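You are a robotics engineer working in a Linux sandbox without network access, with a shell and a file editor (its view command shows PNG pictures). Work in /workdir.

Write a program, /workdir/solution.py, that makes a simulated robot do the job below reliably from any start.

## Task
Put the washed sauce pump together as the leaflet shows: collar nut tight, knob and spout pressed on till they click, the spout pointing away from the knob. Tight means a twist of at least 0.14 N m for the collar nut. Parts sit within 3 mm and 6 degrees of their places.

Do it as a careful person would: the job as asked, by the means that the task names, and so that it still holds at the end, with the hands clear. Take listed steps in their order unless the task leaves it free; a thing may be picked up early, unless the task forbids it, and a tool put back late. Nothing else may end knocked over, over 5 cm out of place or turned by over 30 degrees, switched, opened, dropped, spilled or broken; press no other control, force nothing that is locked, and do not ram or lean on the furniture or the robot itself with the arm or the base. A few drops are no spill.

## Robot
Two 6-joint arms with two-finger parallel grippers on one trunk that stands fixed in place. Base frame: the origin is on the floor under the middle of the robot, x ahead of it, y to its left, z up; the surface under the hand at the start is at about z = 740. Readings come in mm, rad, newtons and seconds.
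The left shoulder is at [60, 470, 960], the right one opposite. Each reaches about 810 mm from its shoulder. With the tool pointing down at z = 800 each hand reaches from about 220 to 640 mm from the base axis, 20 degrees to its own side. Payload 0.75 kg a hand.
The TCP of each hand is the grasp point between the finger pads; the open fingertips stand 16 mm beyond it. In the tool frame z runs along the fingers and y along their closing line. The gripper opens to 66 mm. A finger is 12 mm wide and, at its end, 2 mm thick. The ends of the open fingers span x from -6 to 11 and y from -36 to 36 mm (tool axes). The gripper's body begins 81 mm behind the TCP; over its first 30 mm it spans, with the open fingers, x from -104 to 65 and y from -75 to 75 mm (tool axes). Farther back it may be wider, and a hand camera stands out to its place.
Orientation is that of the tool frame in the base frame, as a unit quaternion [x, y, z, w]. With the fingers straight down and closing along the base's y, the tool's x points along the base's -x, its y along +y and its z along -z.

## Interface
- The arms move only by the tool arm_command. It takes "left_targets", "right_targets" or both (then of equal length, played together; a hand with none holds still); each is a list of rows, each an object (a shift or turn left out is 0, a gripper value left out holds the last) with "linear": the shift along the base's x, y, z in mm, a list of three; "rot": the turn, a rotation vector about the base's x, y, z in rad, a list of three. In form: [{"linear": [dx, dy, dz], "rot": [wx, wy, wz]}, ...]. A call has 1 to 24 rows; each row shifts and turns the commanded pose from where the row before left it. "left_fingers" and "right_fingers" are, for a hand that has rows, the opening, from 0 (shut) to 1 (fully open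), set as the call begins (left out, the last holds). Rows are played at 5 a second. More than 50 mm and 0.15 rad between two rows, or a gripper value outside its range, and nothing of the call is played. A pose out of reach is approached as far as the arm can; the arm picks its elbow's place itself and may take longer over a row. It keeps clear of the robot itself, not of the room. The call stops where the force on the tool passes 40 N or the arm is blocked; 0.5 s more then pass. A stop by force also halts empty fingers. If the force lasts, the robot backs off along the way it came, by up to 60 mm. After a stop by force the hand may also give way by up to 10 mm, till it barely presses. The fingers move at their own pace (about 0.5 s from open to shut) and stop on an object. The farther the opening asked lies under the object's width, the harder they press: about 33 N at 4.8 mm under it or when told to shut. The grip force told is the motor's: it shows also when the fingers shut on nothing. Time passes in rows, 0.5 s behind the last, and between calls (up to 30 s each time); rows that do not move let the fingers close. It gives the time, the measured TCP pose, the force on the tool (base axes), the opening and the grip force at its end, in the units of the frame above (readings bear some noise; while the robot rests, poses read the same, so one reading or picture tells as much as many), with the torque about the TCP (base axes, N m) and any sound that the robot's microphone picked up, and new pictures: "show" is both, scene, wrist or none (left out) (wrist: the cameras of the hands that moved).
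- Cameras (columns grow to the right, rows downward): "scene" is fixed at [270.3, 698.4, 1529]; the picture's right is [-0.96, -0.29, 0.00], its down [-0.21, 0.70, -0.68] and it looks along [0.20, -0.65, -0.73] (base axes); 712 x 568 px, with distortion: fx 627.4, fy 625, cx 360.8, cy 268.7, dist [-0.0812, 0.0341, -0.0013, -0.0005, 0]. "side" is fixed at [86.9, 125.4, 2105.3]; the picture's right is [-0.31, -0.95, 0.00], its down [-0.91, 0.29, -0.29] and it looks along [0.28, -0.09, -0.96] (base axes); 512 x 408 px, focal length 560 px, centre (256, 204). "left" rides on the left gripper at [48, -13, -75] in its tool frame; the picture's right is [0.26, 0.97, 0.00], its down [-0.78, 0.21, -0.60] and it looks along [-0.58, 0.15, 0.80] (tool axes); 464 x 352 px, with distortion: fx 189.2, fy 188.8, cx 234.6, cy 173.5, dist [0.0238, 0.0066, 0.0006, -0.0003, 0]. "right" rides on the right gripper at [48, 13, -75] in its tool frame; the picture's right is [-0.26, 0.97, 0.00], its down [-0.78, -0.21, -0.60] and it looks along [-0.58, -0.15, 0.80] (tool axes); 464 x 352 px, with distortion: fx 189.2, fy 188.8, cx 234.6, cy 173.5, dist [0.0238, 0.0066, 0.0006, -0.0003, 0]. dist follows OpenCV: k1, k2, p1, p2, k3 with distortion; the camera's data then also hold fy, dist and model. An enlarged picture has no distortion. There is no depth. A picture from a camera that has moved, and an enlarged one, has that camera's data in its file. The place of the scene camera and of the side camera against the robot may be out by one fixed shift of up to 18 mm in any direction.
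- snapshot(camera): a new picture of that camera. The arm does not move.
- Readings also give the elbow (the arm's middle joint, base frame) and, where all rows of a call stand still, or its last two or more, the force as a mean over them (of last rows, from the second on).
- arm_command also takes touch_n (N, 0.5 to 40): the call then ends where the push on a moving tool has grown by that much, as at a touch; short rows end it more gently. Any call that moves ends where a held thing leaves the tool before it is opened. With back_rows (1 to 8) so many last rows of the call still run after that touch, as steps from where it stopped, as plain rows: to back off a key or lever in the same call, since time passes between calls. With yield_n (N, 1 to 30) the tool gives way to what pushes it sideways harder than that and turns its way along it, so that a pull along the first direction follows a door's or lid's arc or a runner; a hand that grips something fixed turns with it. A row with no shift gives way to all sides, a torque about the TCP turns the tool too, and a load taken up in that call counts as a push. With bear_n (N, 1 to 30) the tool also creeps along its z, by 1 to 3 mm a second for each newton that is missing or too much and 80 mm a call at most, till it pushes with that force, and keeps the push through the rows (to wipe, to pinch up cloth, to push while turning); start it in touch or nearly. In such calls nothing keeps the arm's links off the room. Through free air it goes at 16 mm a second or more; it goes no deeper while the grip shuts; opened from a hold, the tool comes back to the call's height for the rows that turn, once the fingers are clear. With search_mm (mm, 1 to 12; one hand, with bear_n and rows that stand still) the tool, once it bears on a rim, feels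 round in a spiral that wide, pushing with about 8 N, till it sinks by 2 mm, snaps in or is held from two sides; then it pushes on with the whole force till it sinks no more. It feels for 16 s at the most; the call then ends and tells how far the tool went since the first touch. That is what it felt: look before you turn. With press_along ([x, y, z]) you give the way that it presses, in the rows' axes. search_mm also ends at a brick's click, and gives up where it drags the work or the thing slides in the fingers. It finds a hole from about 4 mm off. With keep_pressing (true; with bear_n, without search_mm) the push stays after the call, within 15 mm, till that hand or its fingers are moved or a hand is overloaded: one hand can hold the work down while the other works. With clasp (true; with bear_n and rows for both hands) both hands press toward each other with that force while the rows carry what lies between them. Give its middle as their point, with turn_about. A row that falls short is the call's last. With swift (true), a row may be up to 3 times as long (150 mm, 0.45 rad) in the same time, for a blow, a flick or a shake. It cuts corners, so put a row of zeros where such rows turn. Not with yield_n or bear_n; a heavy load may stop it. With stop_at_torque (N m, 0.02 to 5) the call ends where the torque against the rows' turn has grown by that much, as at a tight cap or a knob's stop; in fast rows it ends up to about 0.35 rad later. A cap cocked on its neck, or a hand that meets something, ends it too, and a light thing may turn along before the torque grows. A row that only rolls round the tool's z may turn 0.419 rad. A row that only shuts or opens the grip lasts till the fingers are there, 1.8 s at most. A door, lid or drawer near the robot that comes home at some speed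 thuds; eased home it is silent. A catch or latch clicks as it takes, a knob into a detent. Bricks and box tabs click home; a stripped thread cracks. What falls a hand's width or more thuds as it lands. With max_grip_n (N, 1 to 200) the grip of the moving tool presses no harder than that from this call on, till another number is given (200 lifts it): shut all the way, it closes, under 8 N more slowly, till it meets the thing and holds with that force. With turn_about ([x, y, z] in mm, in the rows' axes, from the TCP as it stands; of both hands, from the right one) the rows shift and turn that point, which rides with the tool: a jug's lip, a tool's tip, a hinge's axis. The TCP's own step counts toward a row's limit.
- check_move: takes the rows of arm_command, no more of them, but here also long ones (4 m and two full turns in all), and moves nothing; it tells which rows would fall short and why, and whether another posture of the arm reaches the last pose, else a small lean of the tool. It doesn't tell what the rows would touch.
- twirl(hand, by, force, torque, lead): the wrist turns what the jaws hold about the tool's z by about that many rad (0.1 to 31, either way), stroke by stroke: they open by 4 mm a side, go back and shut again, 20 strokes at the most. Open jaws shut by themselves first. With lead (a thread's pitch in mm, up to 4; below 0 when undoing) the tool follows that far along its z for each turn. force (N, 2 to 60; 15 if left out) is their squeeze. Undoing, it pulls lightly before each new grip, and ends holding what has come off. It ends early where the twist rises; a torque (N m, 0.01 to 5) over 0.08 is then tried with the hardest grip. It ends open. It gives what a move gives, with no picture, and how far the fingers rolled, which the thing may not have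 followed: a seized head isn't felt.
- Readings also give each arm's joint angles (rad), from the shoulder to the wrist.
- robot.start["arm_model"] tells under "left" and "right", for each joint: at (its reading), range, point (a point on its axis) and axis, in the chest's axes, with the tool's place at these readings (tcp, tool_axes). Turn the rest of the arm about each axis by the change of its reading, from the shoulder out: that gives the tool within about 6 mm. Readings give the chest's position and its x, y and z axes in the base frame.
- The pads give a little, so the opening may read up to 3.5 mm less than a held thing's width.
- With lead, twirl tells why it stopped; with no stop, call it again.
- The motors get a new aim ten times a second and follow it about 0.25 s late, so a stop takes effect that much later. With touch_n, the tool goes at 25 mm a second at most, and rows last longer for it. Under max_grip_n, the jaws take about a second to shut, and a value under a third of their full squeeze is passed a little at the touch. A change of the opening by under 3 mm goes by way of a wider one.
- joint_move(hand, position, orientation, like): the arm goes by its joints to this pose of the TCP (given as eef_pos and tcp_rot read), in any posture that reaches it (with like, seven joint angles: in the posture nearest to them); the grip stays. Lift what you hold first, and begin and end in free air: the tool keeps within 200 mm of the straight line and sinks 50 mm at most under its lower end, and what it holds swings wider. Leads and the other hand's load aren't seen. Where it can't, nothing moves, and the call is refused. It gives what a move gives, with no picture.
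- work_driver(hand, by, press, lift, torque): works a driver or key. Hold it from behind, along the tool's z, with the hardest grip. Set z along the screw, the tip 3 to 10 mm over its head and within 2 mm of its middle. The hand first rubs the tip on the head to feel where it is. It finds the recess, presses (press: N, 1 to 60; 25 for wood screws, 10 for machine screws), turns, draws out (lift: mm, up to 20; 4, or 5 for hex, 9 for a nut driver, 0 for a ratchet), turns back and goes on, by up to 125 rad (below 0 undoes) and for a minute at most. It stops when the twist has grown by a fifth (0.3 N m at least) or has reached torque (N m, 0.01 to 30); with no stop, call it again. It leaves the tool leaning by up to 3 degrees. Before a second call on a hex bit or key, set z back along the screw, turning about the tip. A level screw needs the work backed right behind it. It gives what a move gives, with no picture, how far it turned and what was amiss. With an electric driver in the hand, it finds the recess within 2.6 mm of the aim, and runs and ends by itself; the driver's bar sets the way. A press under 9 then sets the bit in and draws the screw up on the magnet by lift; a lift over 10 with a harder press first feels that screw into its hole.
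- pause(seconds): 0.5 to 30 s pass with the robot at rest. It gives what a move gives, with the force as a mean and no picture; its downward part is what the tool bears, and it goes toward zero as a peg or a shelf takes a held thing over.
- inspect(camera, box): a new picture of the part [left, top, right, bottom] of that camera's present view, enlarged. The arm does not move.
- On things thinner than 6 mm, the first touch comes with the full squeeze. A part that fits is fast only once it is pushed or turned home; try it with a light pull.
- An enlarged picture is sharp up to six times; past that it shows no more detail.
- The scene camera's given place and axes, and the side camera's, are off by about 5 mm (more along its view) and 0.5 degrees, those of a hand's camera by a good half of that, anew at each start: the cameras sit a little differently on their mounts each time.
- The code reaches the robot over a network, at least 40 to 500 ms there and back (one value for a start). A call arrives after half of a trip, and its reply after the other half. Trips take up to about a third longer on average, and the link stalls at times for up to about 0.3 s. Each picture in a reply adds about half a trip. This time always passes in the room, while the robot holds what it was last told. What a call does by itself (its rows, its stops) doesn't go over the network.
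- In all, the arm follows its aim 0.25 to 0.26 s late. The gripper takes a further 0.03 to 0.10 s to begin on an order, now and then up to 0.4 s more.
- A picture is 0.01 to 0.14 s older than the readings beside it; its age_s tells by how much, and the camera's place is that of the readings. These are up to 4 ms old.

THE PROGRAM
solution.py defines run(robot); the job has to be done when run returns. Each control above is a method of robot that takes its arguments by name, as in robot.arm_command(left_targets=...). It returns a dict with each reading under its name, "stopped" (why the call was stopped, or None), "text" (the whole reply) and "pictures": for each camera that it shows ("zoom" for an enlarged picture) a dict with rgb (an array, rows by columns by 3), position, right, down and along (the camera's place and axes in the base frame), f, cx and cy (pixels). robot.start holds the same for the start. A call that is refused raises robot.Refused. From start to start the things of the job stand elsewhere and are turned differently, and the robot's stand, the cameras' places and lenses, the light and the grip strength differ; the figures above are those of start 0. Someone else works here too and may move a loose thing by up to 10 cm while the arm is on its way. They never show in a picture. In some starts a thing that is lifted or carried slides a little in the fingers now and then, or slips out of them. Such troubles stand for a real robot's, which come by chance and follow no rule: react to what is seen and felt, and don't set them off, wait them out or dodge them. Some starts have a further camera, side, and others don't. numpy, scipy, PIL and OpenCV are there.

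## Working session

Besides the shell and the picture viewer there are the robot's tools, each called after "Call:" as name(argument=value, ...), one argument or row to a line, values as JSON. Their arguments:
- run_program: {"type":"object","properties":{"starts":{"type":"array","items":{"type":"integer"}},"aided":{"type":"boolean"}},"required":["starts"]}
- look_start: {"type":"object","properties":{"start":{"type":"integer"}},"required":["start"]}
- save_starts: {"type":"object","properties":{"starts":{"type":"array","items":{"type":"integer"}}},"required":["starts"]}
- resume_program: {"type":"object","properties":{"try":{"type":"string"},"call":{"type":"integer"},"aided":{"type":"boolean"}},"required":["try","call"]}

Start 0 reads:
t: 0.0
left_eef_pos: [329.7, 127.4, 1039.7]
left_tcp_rot: [0.002, 1.0, 0.009, -0.007]
left_wrist_force: [-0.3, -0.1, 0.2]
left_ft_torque: [-0.04, -0.01, -0.04]
left_gripper_width: 66.0
left_grasp_force: 0.0
left_joint angles: [0.904, 0.283, 0.0, 1.262, 0.0, 1.62, 0.899]
left_elbow: [146.9, 358.8, 1231.0]
right_eef_pos: [328.6, -127.9, 990.3]
right_tcp_rot: [-0.003, 1.0, -0.008, -0.006]
right_wrist_force: [-0.1, 1.1, 1.6]
right_ft_torque: [-0.02, -0.02, 0.0]
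right_gripper_width: 66.0
right_grasp_force: 0.1
right_joint angles: [0.906, 0.286, 0.0, 1.422, 0.0, 1.454, 0.899]
right_elbow: [147.9, -358.8, 1230.8]
chest position: [0.1, 0.1, 959.9]
chest axes: [[1.0, 0.0004, 0.0], [-0.0004, 1.0, 0.0], [0.0, 0.0, 1.0]]
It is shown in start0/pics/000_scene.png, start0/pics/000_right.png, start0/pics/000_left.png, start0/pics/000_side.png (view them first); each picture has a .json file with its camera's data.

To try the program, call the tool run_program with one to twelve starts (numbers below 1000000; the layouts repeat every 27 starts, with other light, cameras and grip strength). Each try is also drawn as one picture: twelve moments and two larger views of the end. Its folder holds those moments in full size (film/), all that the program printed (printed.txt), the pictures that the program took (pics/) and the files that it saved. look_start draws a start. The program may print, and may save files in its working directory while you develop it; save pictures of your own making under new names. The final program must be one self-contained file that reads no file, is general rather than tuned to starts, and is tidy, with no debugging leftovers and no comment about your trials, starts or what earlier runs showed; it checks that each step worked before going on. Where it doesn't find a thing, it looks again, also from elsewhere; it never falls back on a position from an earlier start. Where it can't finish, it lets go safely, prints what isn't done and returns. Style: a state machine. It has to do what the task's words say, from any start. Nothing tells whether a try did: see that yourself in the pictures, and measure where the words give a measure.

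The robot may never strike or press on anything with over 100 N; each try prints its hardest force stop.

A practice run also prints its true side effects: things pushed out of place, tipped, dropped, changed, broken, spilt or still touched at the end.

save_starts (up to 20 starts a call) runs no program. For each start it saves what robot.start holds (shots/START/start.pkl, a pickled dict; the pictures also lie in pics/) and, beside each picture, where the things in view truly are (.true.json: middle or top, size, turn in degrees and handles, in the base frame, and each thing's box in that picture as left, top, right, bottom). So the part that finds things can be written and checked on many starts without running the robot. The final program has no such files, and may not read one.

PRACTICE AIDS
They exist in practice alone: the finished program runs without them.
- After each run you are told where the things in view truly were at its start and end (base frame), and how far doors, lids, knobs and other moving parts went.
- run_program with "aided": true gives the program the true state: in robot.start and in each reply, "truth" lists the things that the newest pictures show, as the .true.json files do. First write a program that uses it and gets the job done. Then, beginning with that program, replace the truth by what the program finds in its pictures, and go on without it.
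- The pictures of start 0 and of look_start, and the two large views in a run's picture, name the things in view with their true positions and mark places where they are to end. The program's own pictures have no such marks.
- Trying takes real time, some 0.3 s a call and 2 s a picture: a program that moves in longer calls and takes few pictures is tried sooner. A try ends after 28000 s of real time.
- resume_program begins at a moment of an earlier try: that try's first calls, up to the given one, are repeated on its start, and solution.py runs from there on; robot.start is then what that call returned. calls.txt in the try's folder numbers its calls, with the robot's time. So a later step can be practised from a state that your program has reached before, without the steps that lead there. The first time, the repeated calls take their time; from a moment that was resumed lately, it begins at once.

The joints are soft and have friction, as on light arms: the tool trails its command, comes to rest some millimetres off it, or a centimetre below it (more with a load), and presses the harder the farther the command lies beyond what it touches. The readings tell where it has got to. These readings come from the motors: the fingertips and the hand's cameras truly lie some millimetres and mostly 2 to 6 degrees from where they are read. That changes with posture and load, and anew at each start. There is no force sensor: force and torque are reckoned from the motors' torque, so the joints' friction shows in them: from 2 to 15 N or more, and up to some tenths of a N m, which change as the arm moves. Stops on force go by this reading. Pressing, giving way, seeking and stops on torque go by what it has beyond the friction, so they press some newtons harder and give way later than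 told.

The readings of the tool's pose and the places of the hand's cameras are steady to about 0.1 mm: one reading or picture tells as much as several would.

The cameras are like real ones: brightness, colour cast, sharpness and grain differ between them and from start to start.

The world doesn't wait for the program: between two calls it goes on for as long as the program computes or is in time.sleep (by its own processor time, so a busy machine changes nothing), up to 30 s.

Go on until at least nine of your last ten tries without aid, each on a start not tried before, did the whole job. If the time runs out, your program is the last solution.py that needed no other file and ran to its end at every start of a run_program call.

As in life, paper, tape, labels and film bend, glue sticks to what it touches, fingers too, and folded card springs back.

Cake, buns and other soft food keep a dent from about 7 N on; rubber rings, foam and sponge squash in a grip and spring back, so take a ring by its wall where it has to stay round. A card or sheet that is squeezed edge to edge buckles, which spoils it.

```bash
cd /workdir; ls -laR . | head -50; cat start0/pics/*.json; nproc; free -g; python3 -V; pip list 2>/dev/null
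```

```text
.:
total 16
drwxr-xr-x  4 agent agent 4096 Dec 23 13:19 .
drwxr-xr-x 22 root  root  4096 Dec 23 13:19 ..
drwxr-xr-x  2 agent agent 4096 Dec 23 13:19 pics
drwxr-xr-x  3 agent agent 4096 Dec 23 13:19 start0

./pics:
total 8
drwxr-xr-x 2 agent agent 4096 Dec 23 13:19 .
drwxr-xr-x 4 agent agent 4096 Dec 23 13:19 ..

./start0:
total 12
drwxr-xr-x 3 agent agent 4096 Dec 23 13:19 .
drwxr-xr-x 4 agent agent 4096 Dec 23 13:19 ..
drwxr-xr-x 2 agent agent 4096 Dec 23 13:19 pics

./start0/pics:
total 1496
drwxr-xr-x 2 agent agent   4096 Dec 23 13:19 .
drwxr-xr-x 3 agent agent   4096 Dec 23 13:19 ..
-rw-r--r-- 1 agent agent    271 Jan  1  1970 000_left.json
-rw-r--r-- 1 agent agent 236101 Jan  1  1970 000_left.png
-rw-r--r-- 1 agent agent    276 Jan  1  1970 000_right.json
-rw-r--r-- 1 agent agent 270510 Jan  1  1970 000_right.png
-rw-r--r-- 1 agent agent    277 Jan  1  1970 000_scene.json
-rw-r--r-- 1 agent agent 630664 Jan  1  1970 000_scene.png
-rw-r--r-- 1 agent agent    196 Jan  1  1970 000_side.json
-rw-r--r-- 1 agent agent 364138 Jan  1  1970 000_side.png
{"position": [282.2, 113.6, 1115.3], "right": [-0.252, 0.9675, 0.021], "down": [0.7845, 0.1915, 0.5899], "along": [0.5667, 0.1651, -0.8072], "f": 189.2, "cx": 234.6, "cy": 173.5, "fy": 188.8, "dist": [0.0238, 0.0066, 0.0006, -0.0003, 0], "model": "radial", "age_s": 0.04}{"position": [282.2, -114.3, 1064.7], "right": [0.2509, 0.9679, -0.0184], "down": [0.7839, -0.1919, 0.5905], "along": [0.568, -0.1626, -0.8069], "f": 189.2, "cx": 234.6, "cy": 173.5, "fy": 188.8, "dist": [0.0238, 0.0066, 0.0006, -0.0003, 0], "model": "radial", "age_s": 0.015}{"position": [270.3, 698.4, 1529.0], "right": [-0.9558, -0.2939, 0.0], "down": [-0.2146, 0.6979, -0.6833], "along": [0.2008, -0.6531, -0.7302], "f": 627.4, "cx": 360.8, "cy":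 268.7, "fy": 625.0, "dist": [-0.0812, 0.0341, -0.0013, -0.0005, 0], "model": "radial", "age_s": 0.044}{"position": [86.9, 125.4, 2105.3], "right": [-0.3059, -0.9521, 0.0], "down": [-0.9107, 0.2926, -0.2915], "along": [0.2775, -0.0892, -0.9566], "f": 560.5, "cx": 256.0, "cy": 204.0, "age_s": 0.024}2
               total        used        free      shared  buff/cache   available
Mem:               3           0           3           0           0           3
Swap:              0           0           0
Python 3.13.15
```

View /workdir/start0/pics/000_scene.png

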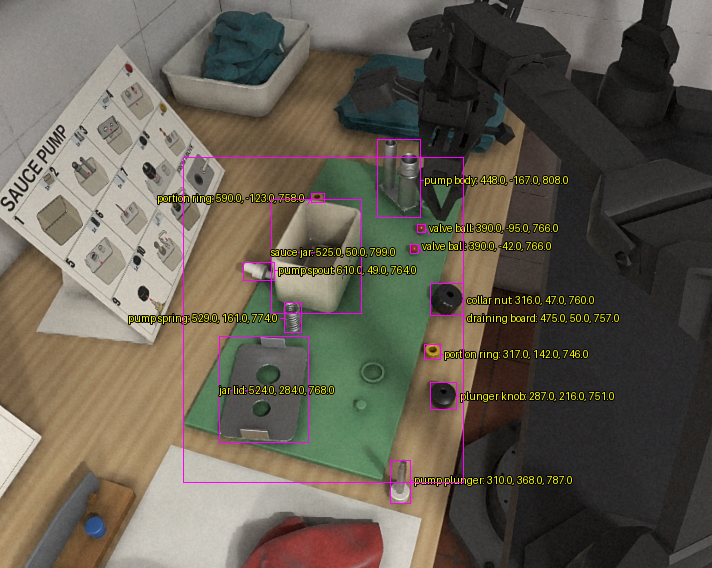

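View /workdir/start0/pics/000_right.png

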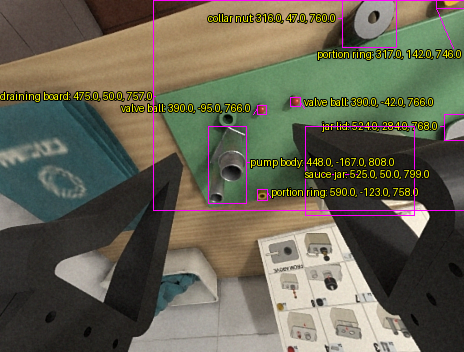

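View /workdir/start0/pics/000_left.png

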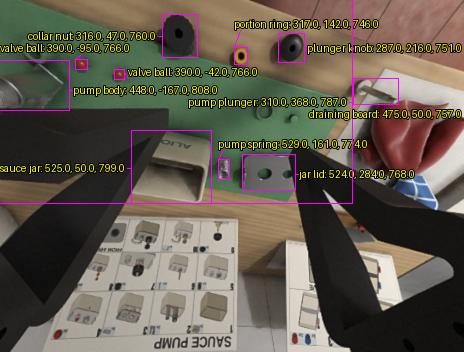

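View /workdir/start0/pics/000_side.png

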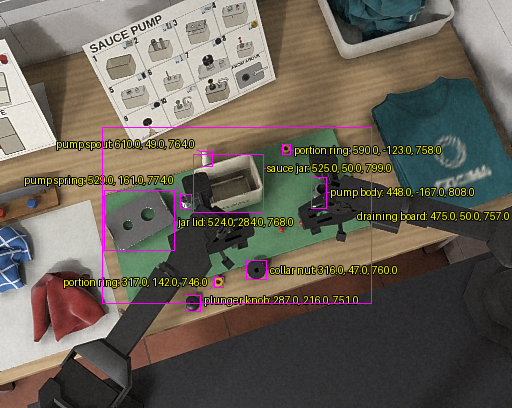

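Call:
save_starts(
  starts=[0,1,2,3,4,5,6,7,8,9,10,11,12,13,14,15,16,17,18,19],
)

```text
shots/0: start.pkl, pics/000_scene.true.json, pics/000_right.true.json, pics/000_left.true.json, pics/000_side.true.json
shots/1: start.pkl, pics/000_scene.true.json, pics/000_right.true.json, pics/000_left.true.json, pics/000_side.true.json
shots/2: start.pkl, pics/000_scene.true.json, pics/000_right.true.json, pics/000_left.true.json, pics/000_side.true.json
shots/3: start.pkl, pics/000_scene.true.json, pics/000_right.true.json, pics/000_left.true.json, pics/000_side.true.json
shots/4: start.pkl, pics/000_scene.true.json, pics/000_right.true.json, pics/000_left.true.json, pics/000_side.true.json
shots/5: start.pkl, pics/000_scene.true.json, pics/000_right.true.json, pics/000_left.true.json, pics/000_side.true.json
shots/6: start.pkl, pics/000_scene.true.json, pics/000_right.true.json, pics/000_left.true.json, pics/000_side.true.json
shots/7: start.pkl, pics/000_scene.true.json, pics/000_right.true.json, pics/000_left.true.json, pics/000_side.true.json
shots/8: start.pkl, pics/000_scene.true.json, pics/000_right.true.json, pics/000_left.true.json, pics/000_side.true.json
shots/9: start.pkl, pics/000_scene.true.json, pics/000_right.true.json, pics/000_left.true.json, pics/000_side.true.json
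shots/10: start.pkl, pics/000_scene.true.json, pics/000_right.true.json, pics/000_left.true.json, pics/000_side.true.json
shots/11: start.pkl, pics/000_scene.true.json, pics/000_right.true.json, pics/000_left.true.json, pics/000_side.true.json
shots/12: start.pkl, pics/000_scene.true.json, pics/000_right.true.json, pics/000_left.true.json, pics/000_side.true.json
shots/13: start.pkl, pics/000_scene.true.json, pics/000_right.true.json, pics/000_left.true.json, pics/000_side.true.json
shots/14: start.pkl, pics/000_scene.true.json, pics/000_right.true.json, pics/000_left.true.json, pics/000_side.true.json
shots/15: start.pkl, pics/000_scene.true.json, pics/000_right.true.json, pics/000_left.true.json, pics/000_side.true.json
shots/16: start.pkl, pics/000_scene.true.json, pics/000_right.true.json, pics/000_left.true.json, pics/000_side.true.json
shots/17: start.pkl, pics/000_scene.true.json, pics/000_right.true.json, pics/000_left.true.json, pics/000_side.true.json
shots/18: start.pkl, pics/000_scene.true.json, pics/000_right.true.json, pics/000_left.true.json, pics/000_side.true.json
shots/19: start.pkl, pics/000_scene.true.json, pics/000_right.true.json, pics/000_left.true.json, pics/000_side.true.json
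```

```bash
cd /workdir; cat > solution.py <<'E'
def run(robot):
    print(robot.start['text'])
    print(robot.start.keys())
    print(robot.start['arm_model'])
    for t in robot.start.get('truth',[]): print(t)
    r=robot.inspect(camera='side', box=[80,0,280,150])
    print(r['text']); print({k:v for k,v in r['pictures']['zoom'].items() if k!='rgb'})
    r=robot.inspect(camera='scene', box=[0,40,240,350])
    r=robot.inspect(camera='left', box=[50,210,250,352])
    r=robot.inspect(camera='scene', box=[360,120,470,260])
    r=robot.inspect(camera='scene', box=[230,180,370,340])
    r=robot.inspect(camera='scene', box=[210,320,330,450])
    r=robot.inspect(camera='scene', box=[340,270,480,420])
    r=robot.inspect(camera='scene', box=[340,400,460,510])
E
```

```text
(no output)
```

Call:
run_program(
  starts=[0],
  aided=true,
)

```text
start 0: the program ran to its end; ended at 1 s after 8 calls; force stops 0; side effects: none; picture: runs/002_start0/film.png
truly, at the start (base frame, mm): pump body middle [448.0, -167.0, 808.0], turned -40.0 degrees; jar lid middle [524.0, 284.0, 768.0], turned 103.0 degrees; valve ball middle [390.0, -42.0, 766.0], turned 90.0 degrees; valve ball middle [390.0, -95.0, 766.0], turned 90.0 degrees; pump spring middle [529.0, 161.0, 774.0], turned 3.0 degrees; pump plunger middle [310.0, 368.0, 787.0], turned 118.0 degrees; portion ring middle [590.0, -123.0, 758.0], turned -50.0 degrees; portion ring middle [317.0, 142.0, 746.0], turned 1.0 degrees; collar nut middle [316.0, 47.0, 760.0], turned -180.0 degrees; plunger knob middle [287.0, 216.0, 751.0], turned -90.0 degrees; pump spout middle [610.0, 49.0, 764.0], turned -89.0 degrees; sauce jar middle [525.0, 50.0, 799.0], turned -90.0 degrees; draining board middle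 [475.0, 50.0, 757.0], turned -90.0 degrees
truly, at the end (base frame, mm): pump body middle [448.0, -167.0, 808.0], turned -40.0 degrees; jar lid middle [524.0, 284.0, 768.0], turned 103.0 degrees; valve ball middle [390.0, -42.0, 766.0], turned 90.0 degrees; valve ball middle [390.0, -95.0, 766.0], turned 90.0 degrees; pump spring middle [529.0, 161.0, 774.0], turned 3.0 degrees; pump plunger middle [310.0, 368.0, 787.0], turned 118.0 degrees; portion ring middle [590.0, -123.0, 758.0], turned -50.0 degrees; portion ring middle [317.0, 142.0, 746.0], turned 1.0 degrees; collar nut middle [316.0, 47.0, 760.0], turned -180.0 degrees; plunger knob middle [287.0, 216.0, 751.0], turned -90.0 degrees; pump spout middle [610.0, 49.0, 764.0], turned -89.0 degrees; sauce jar middle [525.0, 50.0, 799.0], turned -90.0 degrees; draining board middle [475.0, 50.0, 757.0], turned -90.0 degrees
230.0], [329.6, -126.5, 125.2]], 'axis': [[0.0, 0.0, 1.0], [-0.7865, 0.6175, 0.0], [0.0, 0.0, 0.0], [-0.7865, 0.6175, 0.0], [0.6117, 0.7791, -0.137], [-0.7865, 0.6176, 0.0006], [-0.0131, -0.0158, -0.9998]], 'slides': [False, False, False, False, False, False, False], 'tcp': [328.4, -128.0, 30.3], 'tool_axes': [[-0.9999, -0.0051, 0.0124], [-0.0053, 0.9999, -0.0158], [-0.0124, -0.0158, -0.9998]]}}
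{'name': 'pump body', 'centre': [448.0, -167.0, 808.0], 'size': [88.0, 39.0, 112.0], 'yaw': -40.0, 'tilt': 0, 'foot_top_z': [752.0, 864.0]}
{'name': 'jar lid', 'centre': [524.0, 284.0, 768.0], 'size': [152.0, 102.0, 32.0], 'yaw': 103.0, 'tilt': 0, 'foot_top_z': [752.0, 784.0]}
{'name': 'valve ball', 'centre': [390.0, -42.0, 766.0], 'size': [14.0, 14.0, 14.0], 'yaw': 90.0, 'tilt': 0, 'foot_top_z': [759.0, 773.0]}
{'name': 'valve ball', 'centre': [390.0, -95.0, 766.0], 'size': [14.0, 14.0, 14.0], 'yaw': 90.0, 'tilt': 0, 'foot_top_z': [759.0, 773.0]}
{'name': 'pump spring', 'centre': [529.0, 161.0, 774.0], 'size': [24.0, 23.0, 45.0], 'yaw': 3.0, 'tilt': 0, 'foot_top_z': [752.0, 797.0]}
{'name': 'pump plunger', 'centre': [310.0, 368.0, 787.0], 'size': [25.0, 25.0, 94.0], 'yaw': 118.0, 'tilt': 0, 'foot_top_z': [740.0, 834.0]}
{'name': 'portion ring', 'centre': [590.0, -123.0, 758.0], 'size': [22.0, 21.0, 12.0], 'yaw': -50.0, 'tilt': 0, 'foot_top_z': [752.0, 764.0]}
{'name': 'portion ring', 'centre': [317.0, 142.0, 746.0], 'size': [22.0, 21.0, 12.0], 'yaw': 1.0, 'tilt': 0, 'foot_top_z': [740.0, 752.0]}
{'name': 'collar nut', 'centre': [316.0, 47.0, 760.0], 'size': [45.0, 45.0, 28.0], 'yaw': -180.0, 'tilt': 18, 'foot_top_z': [740.0, 780.0]}
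{'name': 'plunger knob', 'centre': [287.0, 216.0, 751.0], 'size': [36.0, 36.0, 22.0], 'yaw': -90.0, 'tilt': 180, 'foot_top_z': [740.0, 762.0]}
{'name': 'pump spout', 'centre': [610.0, 49.0, 764.0], 'size': [88.0, 24.0, 68.0], 'yaw': -89.0, 'tilt': 103, 'foot_top_z': [744.0, 783.0]}
{'name': 'sauce jar', 'centre': [525.0, 50.0, 799.0], 'size': [150.0, 100.0, 95.0], 'yaw': -90.0, 'tilt': 0, 'foot_top_z': [752.0, 847.0]}
{'name': 'draining board', 'centre': [475.0, 50.0, 757.0], 'size': [620.0, 280.0, 34.0], 'yaw': -90.0, 'tilt': 0, 'foot_top_z': [740.0, 774.0]}
2.56 times; it has an f, cx and cy of its own
{'position': array([  86.9,  125.4, 2105.3]), 'right': array([-0.3059, -0.9521,  0.    ]), 'down': array([-0.9107,  0.2926, -0.2915]), 'along': array([ 0.2775, -0.0892, -0.9566]), 'f': 1434.8, 'cx': 450.6, 'cy': 522.2, 'age_s': 0.045}
```

```bash
cd /workdir; ls -R runs; cat runs/002_start0/printed.txt | head -c 6000; cat runs/002_start0/calls.txt; cat shots/0/pics/000_scene.true.json; python3 -c "import cv2,scipy,numpy;print(cv2.__version__,scipy.__version__,numpy.__version__)"; python3 -c "import torch"; python3 -c "import sklearn"; python3 -c "import matplotlib"; which gcc g++ cc; python3 -c "help('modules')" 2>/dev/null | tail -80
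```

```text
runs:
002_start0

runs/002_start0:
calls.txt
film
film.png
pics
printed.txt
solution.py

runs/002_start0/film:
00_0s.png
01_0s.png
02_0s.png
03_0s.png
04_0s.png
05_0s.png
06_1s.png
07_1s.png
08_1s.png
09_1s.png
10_1s.png
11_1s.png

runs/002_start0/pics:
000_left.json
000_left.png
000_right.json
000_right.png
000_scene.json
000_scene.png
000_side.json
000_side.png
001_zoom.json
001_zoom.png
002_zoom.json
002_zoom.png
003_zoom.json
003_zoom.png
004_zoom.json
004_zoom.png
005_zoom.json
005_zoom.png
006_zoom.json
006_zoom.png
007_zoom.json
007_zoom.png
008_zoom.json
008_zoom.png
t: 0.0
left_eef_pos: [329.7, 127.4, 1039.7]
left_tcp_rot: [0.002, 1.0, 0.009, -0.007]
left_wrist_force: [-0.3, -0.1, 0.2]
left_ft_torque: [-0.04, -0.01, -0.04]
left_gripper_width: 66.0
left_grasp_force: 0.0
left_joint angles: [0.904, 0.283, 0.0, 1.262, 0.0, 1.62, 0.899]
left_elbow: [146.9, 358.8, 1231.0]
right_eef_pos: [328.6, -127.9, 990.3]
right_tcp_rot: [-0.003, 1.0, -0.008, -0.006]
right_wrist_force: [-0.1, 1.1, 1.6]
right_ft_torque: [-0.02, -0.02, 0.0]
right_gripper_width: 66.0
right_grasp_force: 0.1
right_joint angles: [0.906, 0.286, 0.0, 1.422, 0.0, 1.454, 0.899]
right_elbow: [147.9, -358.8, 1230.8]
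chest position: [0.1, 0.1, 959.9]
chest axes: [[1.0, 0.0004, 0.0], [-0.0004, 1.0, 0.0], [0.0, 0.0, 1.0]]
dict_keys(['stopped', 'text', 't', 'left_eef_pos', 'left_tcp_rot', 'left_wrist_force', 'left_ft_torque', 'left_gripper_width', 'left_grasp_force', 'left_joint angles', 'left_elbow', 'right_eef_pos', 'right_tcp_rot', 'right_wrist_force', 'right_ft_torque', 'right_gripper_width', 'right_grasp_force', 'right_joint angles', 'right_elbow', 'chest position', 'chest axes', 'truth', 'pictures', 'arm_model'])
{'left': {'at': [0.90408, 0.28274, 0.0, 1.26187, 0.00035, 1.62019, 0.89954], 'range': [[-3.05433, 3.05433], [-1.81514, 1.22173], [0.0, 0.0], [0.03491, 3.10669], [-3.05433, 3.05433], [-1.8326, 2.19911], [-3.05433, 3.05433]], 'point': [[60.0, 470.0, -48.0], [60.0, 470.0, 0.0], [60.0, 470.0, 0.0], [147.1, 359.3, 271.5], [270.8, 202.2, 276.7], [332.6, 123.6, 279.3], [331.1, 125.5, 174.6]], 'axis': [[0.0, 0.0, -1.0], [0.7858, 0.6184, 0.0], [0.0, 0.0, 0.0], [0.7858, 0.6184, 0.0], [-0.6182, 0.7856, -0.0261], [0.7858, 0.6184, -0.0003], [0.0146, -0.0181, 0.9997]], 'slides': [False, False, False, False, False, False, False], 'tcp': [329.8, 127.2, 79.6], 'tool_axes': [[-0.9999, 0.0035, 0.0139], [0.0038, 0.9998, 0.018], [-0.0138, 0.0181, -0.9997]]}, 'right': {'at': [0.90513, 0.28554, 0.0, 1.42262, 0.00052, 1.45386, 0.89919], 'range': [[-3.05433, 3.05433], [-1.81514, 1.22173], [0.0, 0.0], [0.03491, 3.10669], [-3.05433, 3.05433], [-1.8326, 2.19911], [-3.05433, 3.05433]], 'point': [[60.0, -470.0, -48.1], [60.0, -470.0, 0.0], [60.0, -470.0, 0.0], [147.5, -358.6, 271.1], [269.8, -202.8, 243.7], [331.0, -124.8, 230.0], [329.6, -126.5, 125.2]], 'axis': [[0.0, 0.0, 1.0], [-0.7865, 0.6175, 0.0], [0.0, 0.0, 0.0], [-0.7865, 0.6175, 0.0], [0.6117, 0.7791, -0.137], [-0.7865, 0.6176, 0.0006], [-0.0131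, -0.0158, -0.9998]], 'slides': [False, False, False, False, False, False, False], 'tcp': [328.4, -128.0, 30.3], 'tool_axes': [[-0.9999, -0.0051, 0.0124], [-0.0053, 0.9999, -0.0158], [-0.0124, -0.0158, -0.9998]]}}
{'name': 'pump body', 'centre': [448.0, -167.0, 808.0], 'size': [88.0, 39.0, 112.0], 'yaw': -40.0, 'tilt': 0, 'foot_top_z': [752.0, 864.0]}
{'name': 'jar lid', 'centre': [524.0, 284.0, 768.0], 'size': [152.0, 102.0, 32.0], 'yaw': 103.0, 'tilt': 0, 'foot_top_z': [752.0, 784.0]}
{'name': 'valve ball', 'centre': [390.0, -42.0, 766.0], 'size': [14.0, 14.0, 14.0], 'yaw': 90.0, 'tilt': 0, 'foot_top_z': [759.0, 773.0]}
{'name': 'valve ball', 'centre': [390.0, -95.0, 766.0], 'size': [14.0, 14.0, 14.0], 'yaw': 90.0, 'tilt': 0, 'foot_top_z': [759.0, 773.0]}
{'name': 'pump spring', 'centre': [529.0, 161.0, 774.0], 'size': [24.0, 23.0, 45.0], 'yaw': 3.0, 'tilt': 0, 'foot_top_z': [752.0, 797.0]}
{'name': 'pump plunger', 'centre': [310.0, 368.0, 787.0], 'size': [25.0, 25.0, 94.0], 'yaw': 118.0, 'tilt': 0, 'foot_top_z': [740.0, 834.0]}
{'name': 'portion ring', 'centre': [590.0, -123.0, 758.0], 'size': [22.0, 21.0, 12.0], 'yaw': -50.0, 'tilt': 0, 'foot_top_z': [752.0, 764.0]}
{'name': 'portion ring', 'centre': [317.0, 142.0, 746.0], 'size': [22.0, 21.0, 12.0], 'yaw': 1.0, 'tilt': 0, 'foot_top_z': [740.0, 752.0]}
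{'name': 'collar nut', 'centre': [316.0, 47.0, 760.0], 'size': [45.0, 45.0, 28.0], 'yaw': -180.0, 'tilt': 18, 'foot_top_z': [740.0, 780.0]}
{'name': 'plunger knob', 'centre': [287.0, 216.0, 751.0], 'size': [36.0, 36.0, 22.0], 'yaw': -90.0, 'tilt': 180, 'foot_top_z': [740.0, 762.0]}
{'name': 'pump spout', 'centre': [610.0, 49.0, 764.0], 'size': [88.0, 24.0, 68.0], 'yaw': -89.0, 'tilt': 103, 'foot_top_z': [744.0, 783.0]}
{'name': 'sauce jar', 'centre': [525.0, 50.0, 799.0], 'size': [150.0, 100.0, 95.0], 'yaw': -90.0, 'tilt': 0, 'foot_top_z': [752.0, 847.0]}
{'name': 'draining board', 'centre': [475.0, 50.0, 757.0], 'size': [620.0, 280.0, 34.0], 'yaw': -90.0, 'tilt': 0, 'foot_top_z': [740.0, 774.0]}
2.56 times; it has an f, cx and cy of its own
{'position': array([  86.9,  125.4, 2105.3]), 'right': array([-0.3059, -0.9521,  0.    ]), 'down': array([-0.9107,  0.2926, -0.2915]), 'along': array([ 0.2775, -0.0892, -0.9566]), 'f': 1434.8, 'cx': 450.6, 'cy': 522.2, 'age_s': 0.045}
1 0.1 s inspect
2 0.3 s inspect
3 0.5 s inspect
4 0.6 s inspect
5 0.8 s inspect
6 1.0 s inspect
7 1.2 s inspect
8 1.4 s inspect
{"time_s": 0.0, "things": [{"name": "pump body", "centre": [448.0, -167.0, 808.0], "size": [88.0, 39.0, 112.0], "yaw": -40.0, "tilt": 0, "foot_top_z": [752.0, 864.0], "box": [377, 139, 420, 217]}, {"name": "jar lid", "centre": [524.0, 284.0, 768.0], "size": [152.0, 102.0, 32.0], "yaw": 103.0, "tilt": 0, "foot_top_z": [752.0, 784.0], "box": [219, 336, 308, 442]}, {"name": "valve ball", "centre": [390.0, -42.0, 766.0], "size": [14.0, 14.0, 14.0], "yaw": 90.0, "tilt": 0, "foot_top_z": [759.0, 773.0], "box": [410, 244, 418, 253]}, {"name": "valve ball", "centre": [390.0, -95.0, 766.0], "size": [14.0, 14.0, 14.0], "yaw": 90.0, "tilt": 0, "foot_top_z": [759.0, 773.0], "box": [417, 224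, 425, 232]}, {"name": "pump spring", "centre": [529.0, 161.0, 774.0], "size": [24.0, 23.0, 45.0], "yaw": 3.0, "tilt": 0, "foot_top_z": [752.0, 797.0], "box": [284, 302, 301, 332]}, {"name": "pump plunger", "centre": [310.0, 368.0, 787.0], "size": [25.0, 25.0, 94.0], "yaw": 118.0, "tilt": 0, "foot_top_z": [740.0, 834.0], "box": [390, 460, 410, 503]}, {"name": "portion ring", "centre": [590.0, -123.0, 758.0], "size": [22.0, 21.0, 12.0], "yaw": -50.0, "tilt": 0, "foot_top_z": [752.0, 764.0], "box": [311, 193, 324, 202]}, {"name": "portion ring", "centre": [317.0, 142.0, 746.0], "size": [22.0, 21.0, 12.0], "yaw": 1.0, "tilt": 0, "foot_top_z": [740.0, 752.0], "box": [424, 344, 440, 359]}, {"name": "collar nut", "centre": [316.0, 47.0, 760.0], "size": [45.0, 45.0, 28.0], "yaw": -180.0, "tilt": 18, "foot_top_z": [740.0, 780.0], "box": [430, 283, 463, 315]}, {"name": "plunger knob", "centre": [287.0, 216.0, 751.0], "size": [36.0, 36.0, 22.0], "yaw": -90.0, "tilt": 180, "foot_top_z": [740.0, 762.0], "box": [430, 382, 456, 409]}, {"name": "pump spout", "centre": [610.0, 49.0, 764.0], "size": [88.0, 24.0, 68.0], "yaw": -89.0, "tilt": 103, "foot_top_z": [744.0, 783.0], "box": [243, 262, 274, 280]}, {"name": "sauce jar", "centre": [525.0, 50.0, 799.0], "size": [150.0, 100.0, 95.0], "yaw": -90.0, "tilt": 0, "foot_top_z": [752.0, 847.0], "box": [271, 199, 361, 313]}, {"name": "draining board", "centre": [475.0, 50.0, 757.0], "size": [620.0, 280.0, 34.0], "yaw": -90.0, "tilt": 0, "foot_top_z": [740.0, 774.0], "box": [183, 157, 463, 482]}]}4.12.0 1.16.1 2.3.5
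__hello__           _struct             fsspec              sched
__phello__          _suggestions        ftplib              scipy
_abc                _symtable           functools           secrets
_aix_support        _sysconfig          gc                  select
_android_support    _sysconfigdata__linux_x86_64-linux-gnu genericpath         selectors
_apple_support      _testbuffer         getopt              shelve
_ast                _testcapi           getpass             shlex
_asyncio            _testclinic         gettext             shutil
_bisect             _testclinic_limited glfw                signal
_blake2             _testexternalinspection glob                site
_bz2                _testimportmultiple graphlib            smtplib
_codecs             _testinternalcapi   grp                 socket
_codecs_cn          _testlimitedcapi    gzip                socketserver
_codecs_hk          _testmultiphase     hashlib             solution
_codecs_iso2022     _testsinglephase    heapq               sqlite3
_codecs_jp          _thread             hmac                sre_compile
_codecs_kr          _threading_local    html                sre_constants
_codecs_tw          _tokenize           http                sre_parse
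_collections        _tracemalloc        idlelib             ssl
_collections_abc    _typing             imaplib             stat
_colorize           _uuid               importlib           statistics
_compat_pickle      _warnings           importlib_resources string
_compression        _weakref            inspect             stringprep
_contextvars        _weakrefset         io                  struct
_csv                _xxtestfuzz         ipaddress           subprocess
_ctypes             _zoneinfo           itertools           symtable
_ctypes_test        abc                 json                sys
_curses             absl                keyword             sysconfig
_curses_panel       antigravity         linecache           syslog
_datetime           argparse            locale              tabnanny
_dbm                array               logging             tarfile
_decimal            ast                 lzma                tempfile
_elementtree        asyncio             mailbox             termios
_functools          atexit              marshal             test
_gdbm               base64              math                textwrap
_hashlib            bdb                 mimetypes           this
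_heapq              binascii            mmap                threading
_imp                bisect              modulefinder        time
_interpchannels     builtins            mujoco              timeit
_interpqueues       bz2                 multiprocessing     tkinter
_interpreters       cProfile            netrc               token
_io                 calendar            ntpath              tokenize
_ios_support        cmath               nturl2path          tomllib
_json               cmd                 numbers             trace
_locale             code                numpy               traceback
_lsprof             codecs              opcode              tracemalloc
_lzma               codeop              operator            tty
_markupbase         collections         optparse            turtle
_md5                colorsys            os                  turtledemo
_multibytecodec     compileall          pathlib             types
_multiprocessing    concurrent          pdb                 typing
_opcode             configparser        pickle              typing_extensions
_opcode_metadata    contextlib          pickletools         unicodedata
_operator           contextvars         pkgutil             unittest
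_osx_support        copy                platform            urllib
_pickle             copyreg             plistlib            uuid
_posixshmem         csv                 poplib              venv
_posixsubprocess    ctypes              posix               warnings
_py_abc             curses              posixpath           wave
_pydatetime         cv2                 pprint              weakref
_pydecimal          dataclasses         profile             webbrowser
_pyio               datetime            pstats              wsgiref
_pylong             dbm                 pty                 xml
_pyrepl             decimal             pwd                 xmlrpc
_queue              difflib             py_compile          xxlimited
_random             dis                 pyclbr              xxlimited_35
_sha1               doctest             pydoc               xxsubtype
_sha2               email               pydoc_data          zipapp
_sha3               encodings           pyexpat             zipfile
_signal             ensurepip           queue               zipimport
_sitebuiltins       enum                quopri              zipp
_socket             errno               random              zlib
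_sqlite3            etils               re                  zoneinfo
_sre                faulthandler        readline            
_ssl                fcntl               reprlib             
_stat               filecmp             resource            

Enter any module name to get more help.  Or, type "modules spam" to search
for modules whose name or summary contain the string "spam".
Traceback (most recent call last):
  File "<string>", line 1, in <module>
    import torch
ModuleNotFoundError: No module named 'torch'
Traceback (most recent call last):
  File "<string>", line 1, in <module>
    import sklearn
ModuleNotFoundError: No module named 'sklearn'
Traceback (most recent call last):
  File "<string>", line 1, in <module>
    import matplotlib
ModuleNotFoundError: No module named 'matplotlib'
which: no gcc in (/usr/local/sbin:/usr/local/bin:/usr/sbin:/usr/bin:/sbin:/bin)
which: no g++ in (/usr/local/sbin:/usr/local/bin:/usr/sbin:/usr/bin:/sbin:/bin)
which: no cc in (/usr/local/sbin:/usr/local/bin:/usr/sbin:/usr/bin:/sbin:/bin)
```

View /workdir/runs/002_start0/pics/001_zoom.png

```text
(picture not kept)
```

View /workdir/runs/002_start0/pics/002_zoom.png

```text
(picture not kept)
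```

View /workdir/runs/002_start0/pics/003_zoom.png

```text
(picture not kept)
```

View /workdir/runs/002_start0/pics/004_zoom.png

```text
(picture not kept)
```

View /workdir/runs/002_start0/pics/005_zoom.png

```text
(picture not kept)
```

View /workdir/runs/002_start0/pics/006_zoom.png

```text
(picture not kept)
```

View /workdir/runs/002_start0/pics/007_zoom.png

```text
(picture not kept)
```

View /workdir/runs/002_start0/pics/008_zoom.png

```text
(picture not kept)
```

View /workdir/runs/002_start0/film.png

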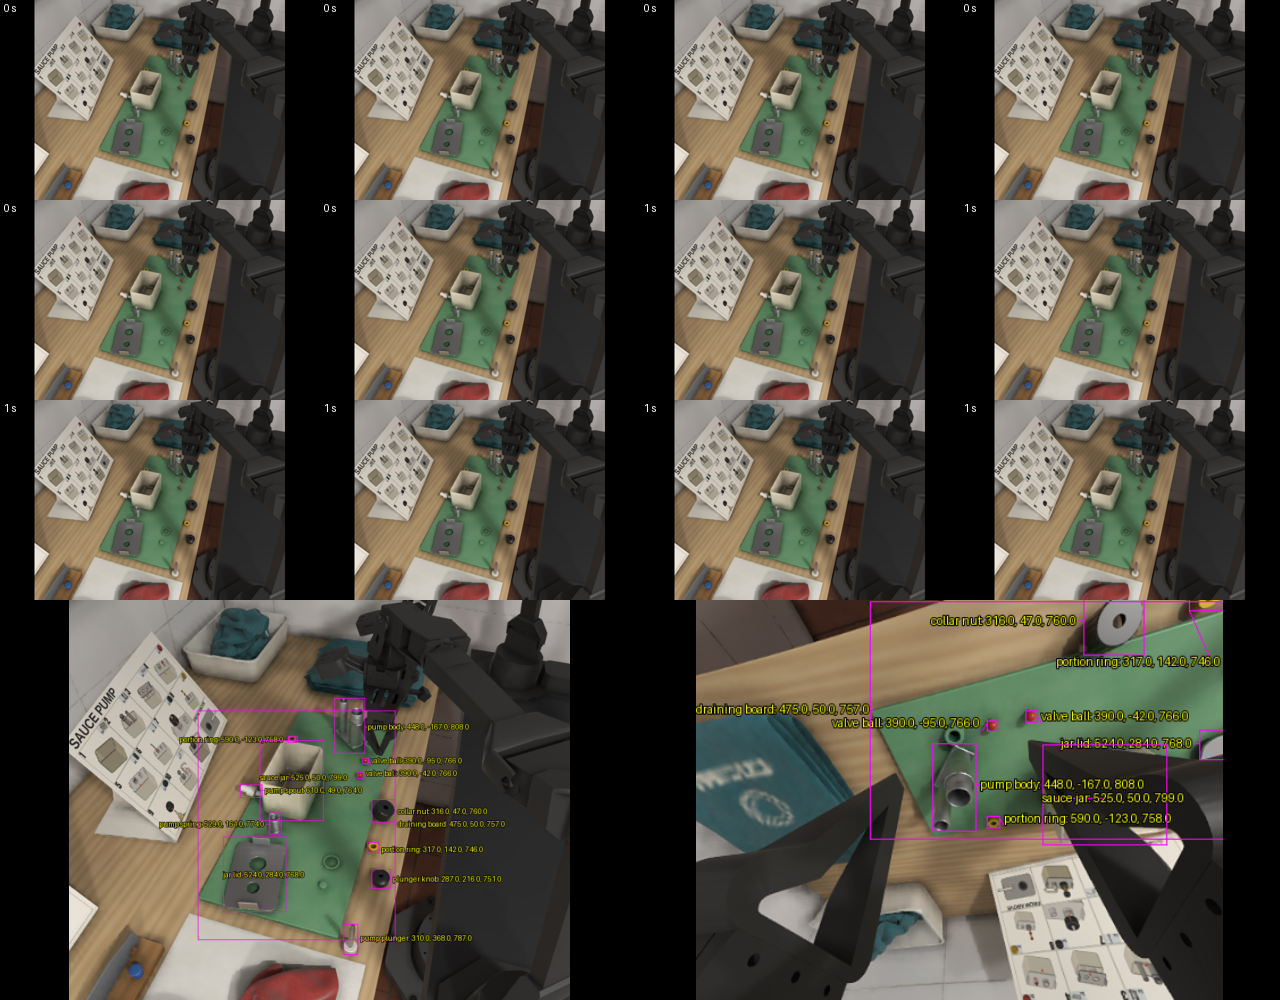

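```bash
cd /workdir; cat > /tmp/t.py <<'E'
import json,glob,pickle
import numpy as np
rows={}
for s in range(20):
    th={}
    for f in sorted(glob.glob(f'shots/{s}/pics/*.true.json')):
        for t in json.load(open(f))['things']:
            th[(t['name'],tuple(t['centre']))]=t
    for (n,c),t in th.items():
        rows.setdefault(n,[]).append((s,c,t['size'],t['yaw'],t.get('tilt'),t['foot_top_z'],{k:v for k,v in t.items() if k not in('name','centre','size','yaw','tilt','foot_top_z','box')}))
for n in rows:
    print(n)
    for r in rows[n]: print('  ',r[0],*[int(x) for x in r[1]],'|',*[int(x) for x in r[2]],'|',int(r[3]),r[4],*[int(x) for x in r[5]],r[6] or '')
for s in range(20):
    d=pickle.load(open(f'shots/{s}/start.pkl','rb'))
    print(s,list(d['pictures']),d['pictures']['scene']['position'],d['pictures']['scene']['along'],d['pictures']['scene']['f'],d['pictures']['left']['f'],d['left_eef_pos'],d['right_eef_pos'])
E
python3 /tmp/t.py
```

```text
Traceback (most recent call last):
  File "/tmp/t.py", line 10, in <module>
    rows.setdefault(n,[]).append((s,c,t['size'],t['yaw'],t.get('tilt'),t['foot_top_z'],{k:v for k,v in t.items() if k not in('name','centre','size','yaw','tilt','foot_top_z','box')}))
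                                      ~^^^^^^^^
KeyError: 'size'
```

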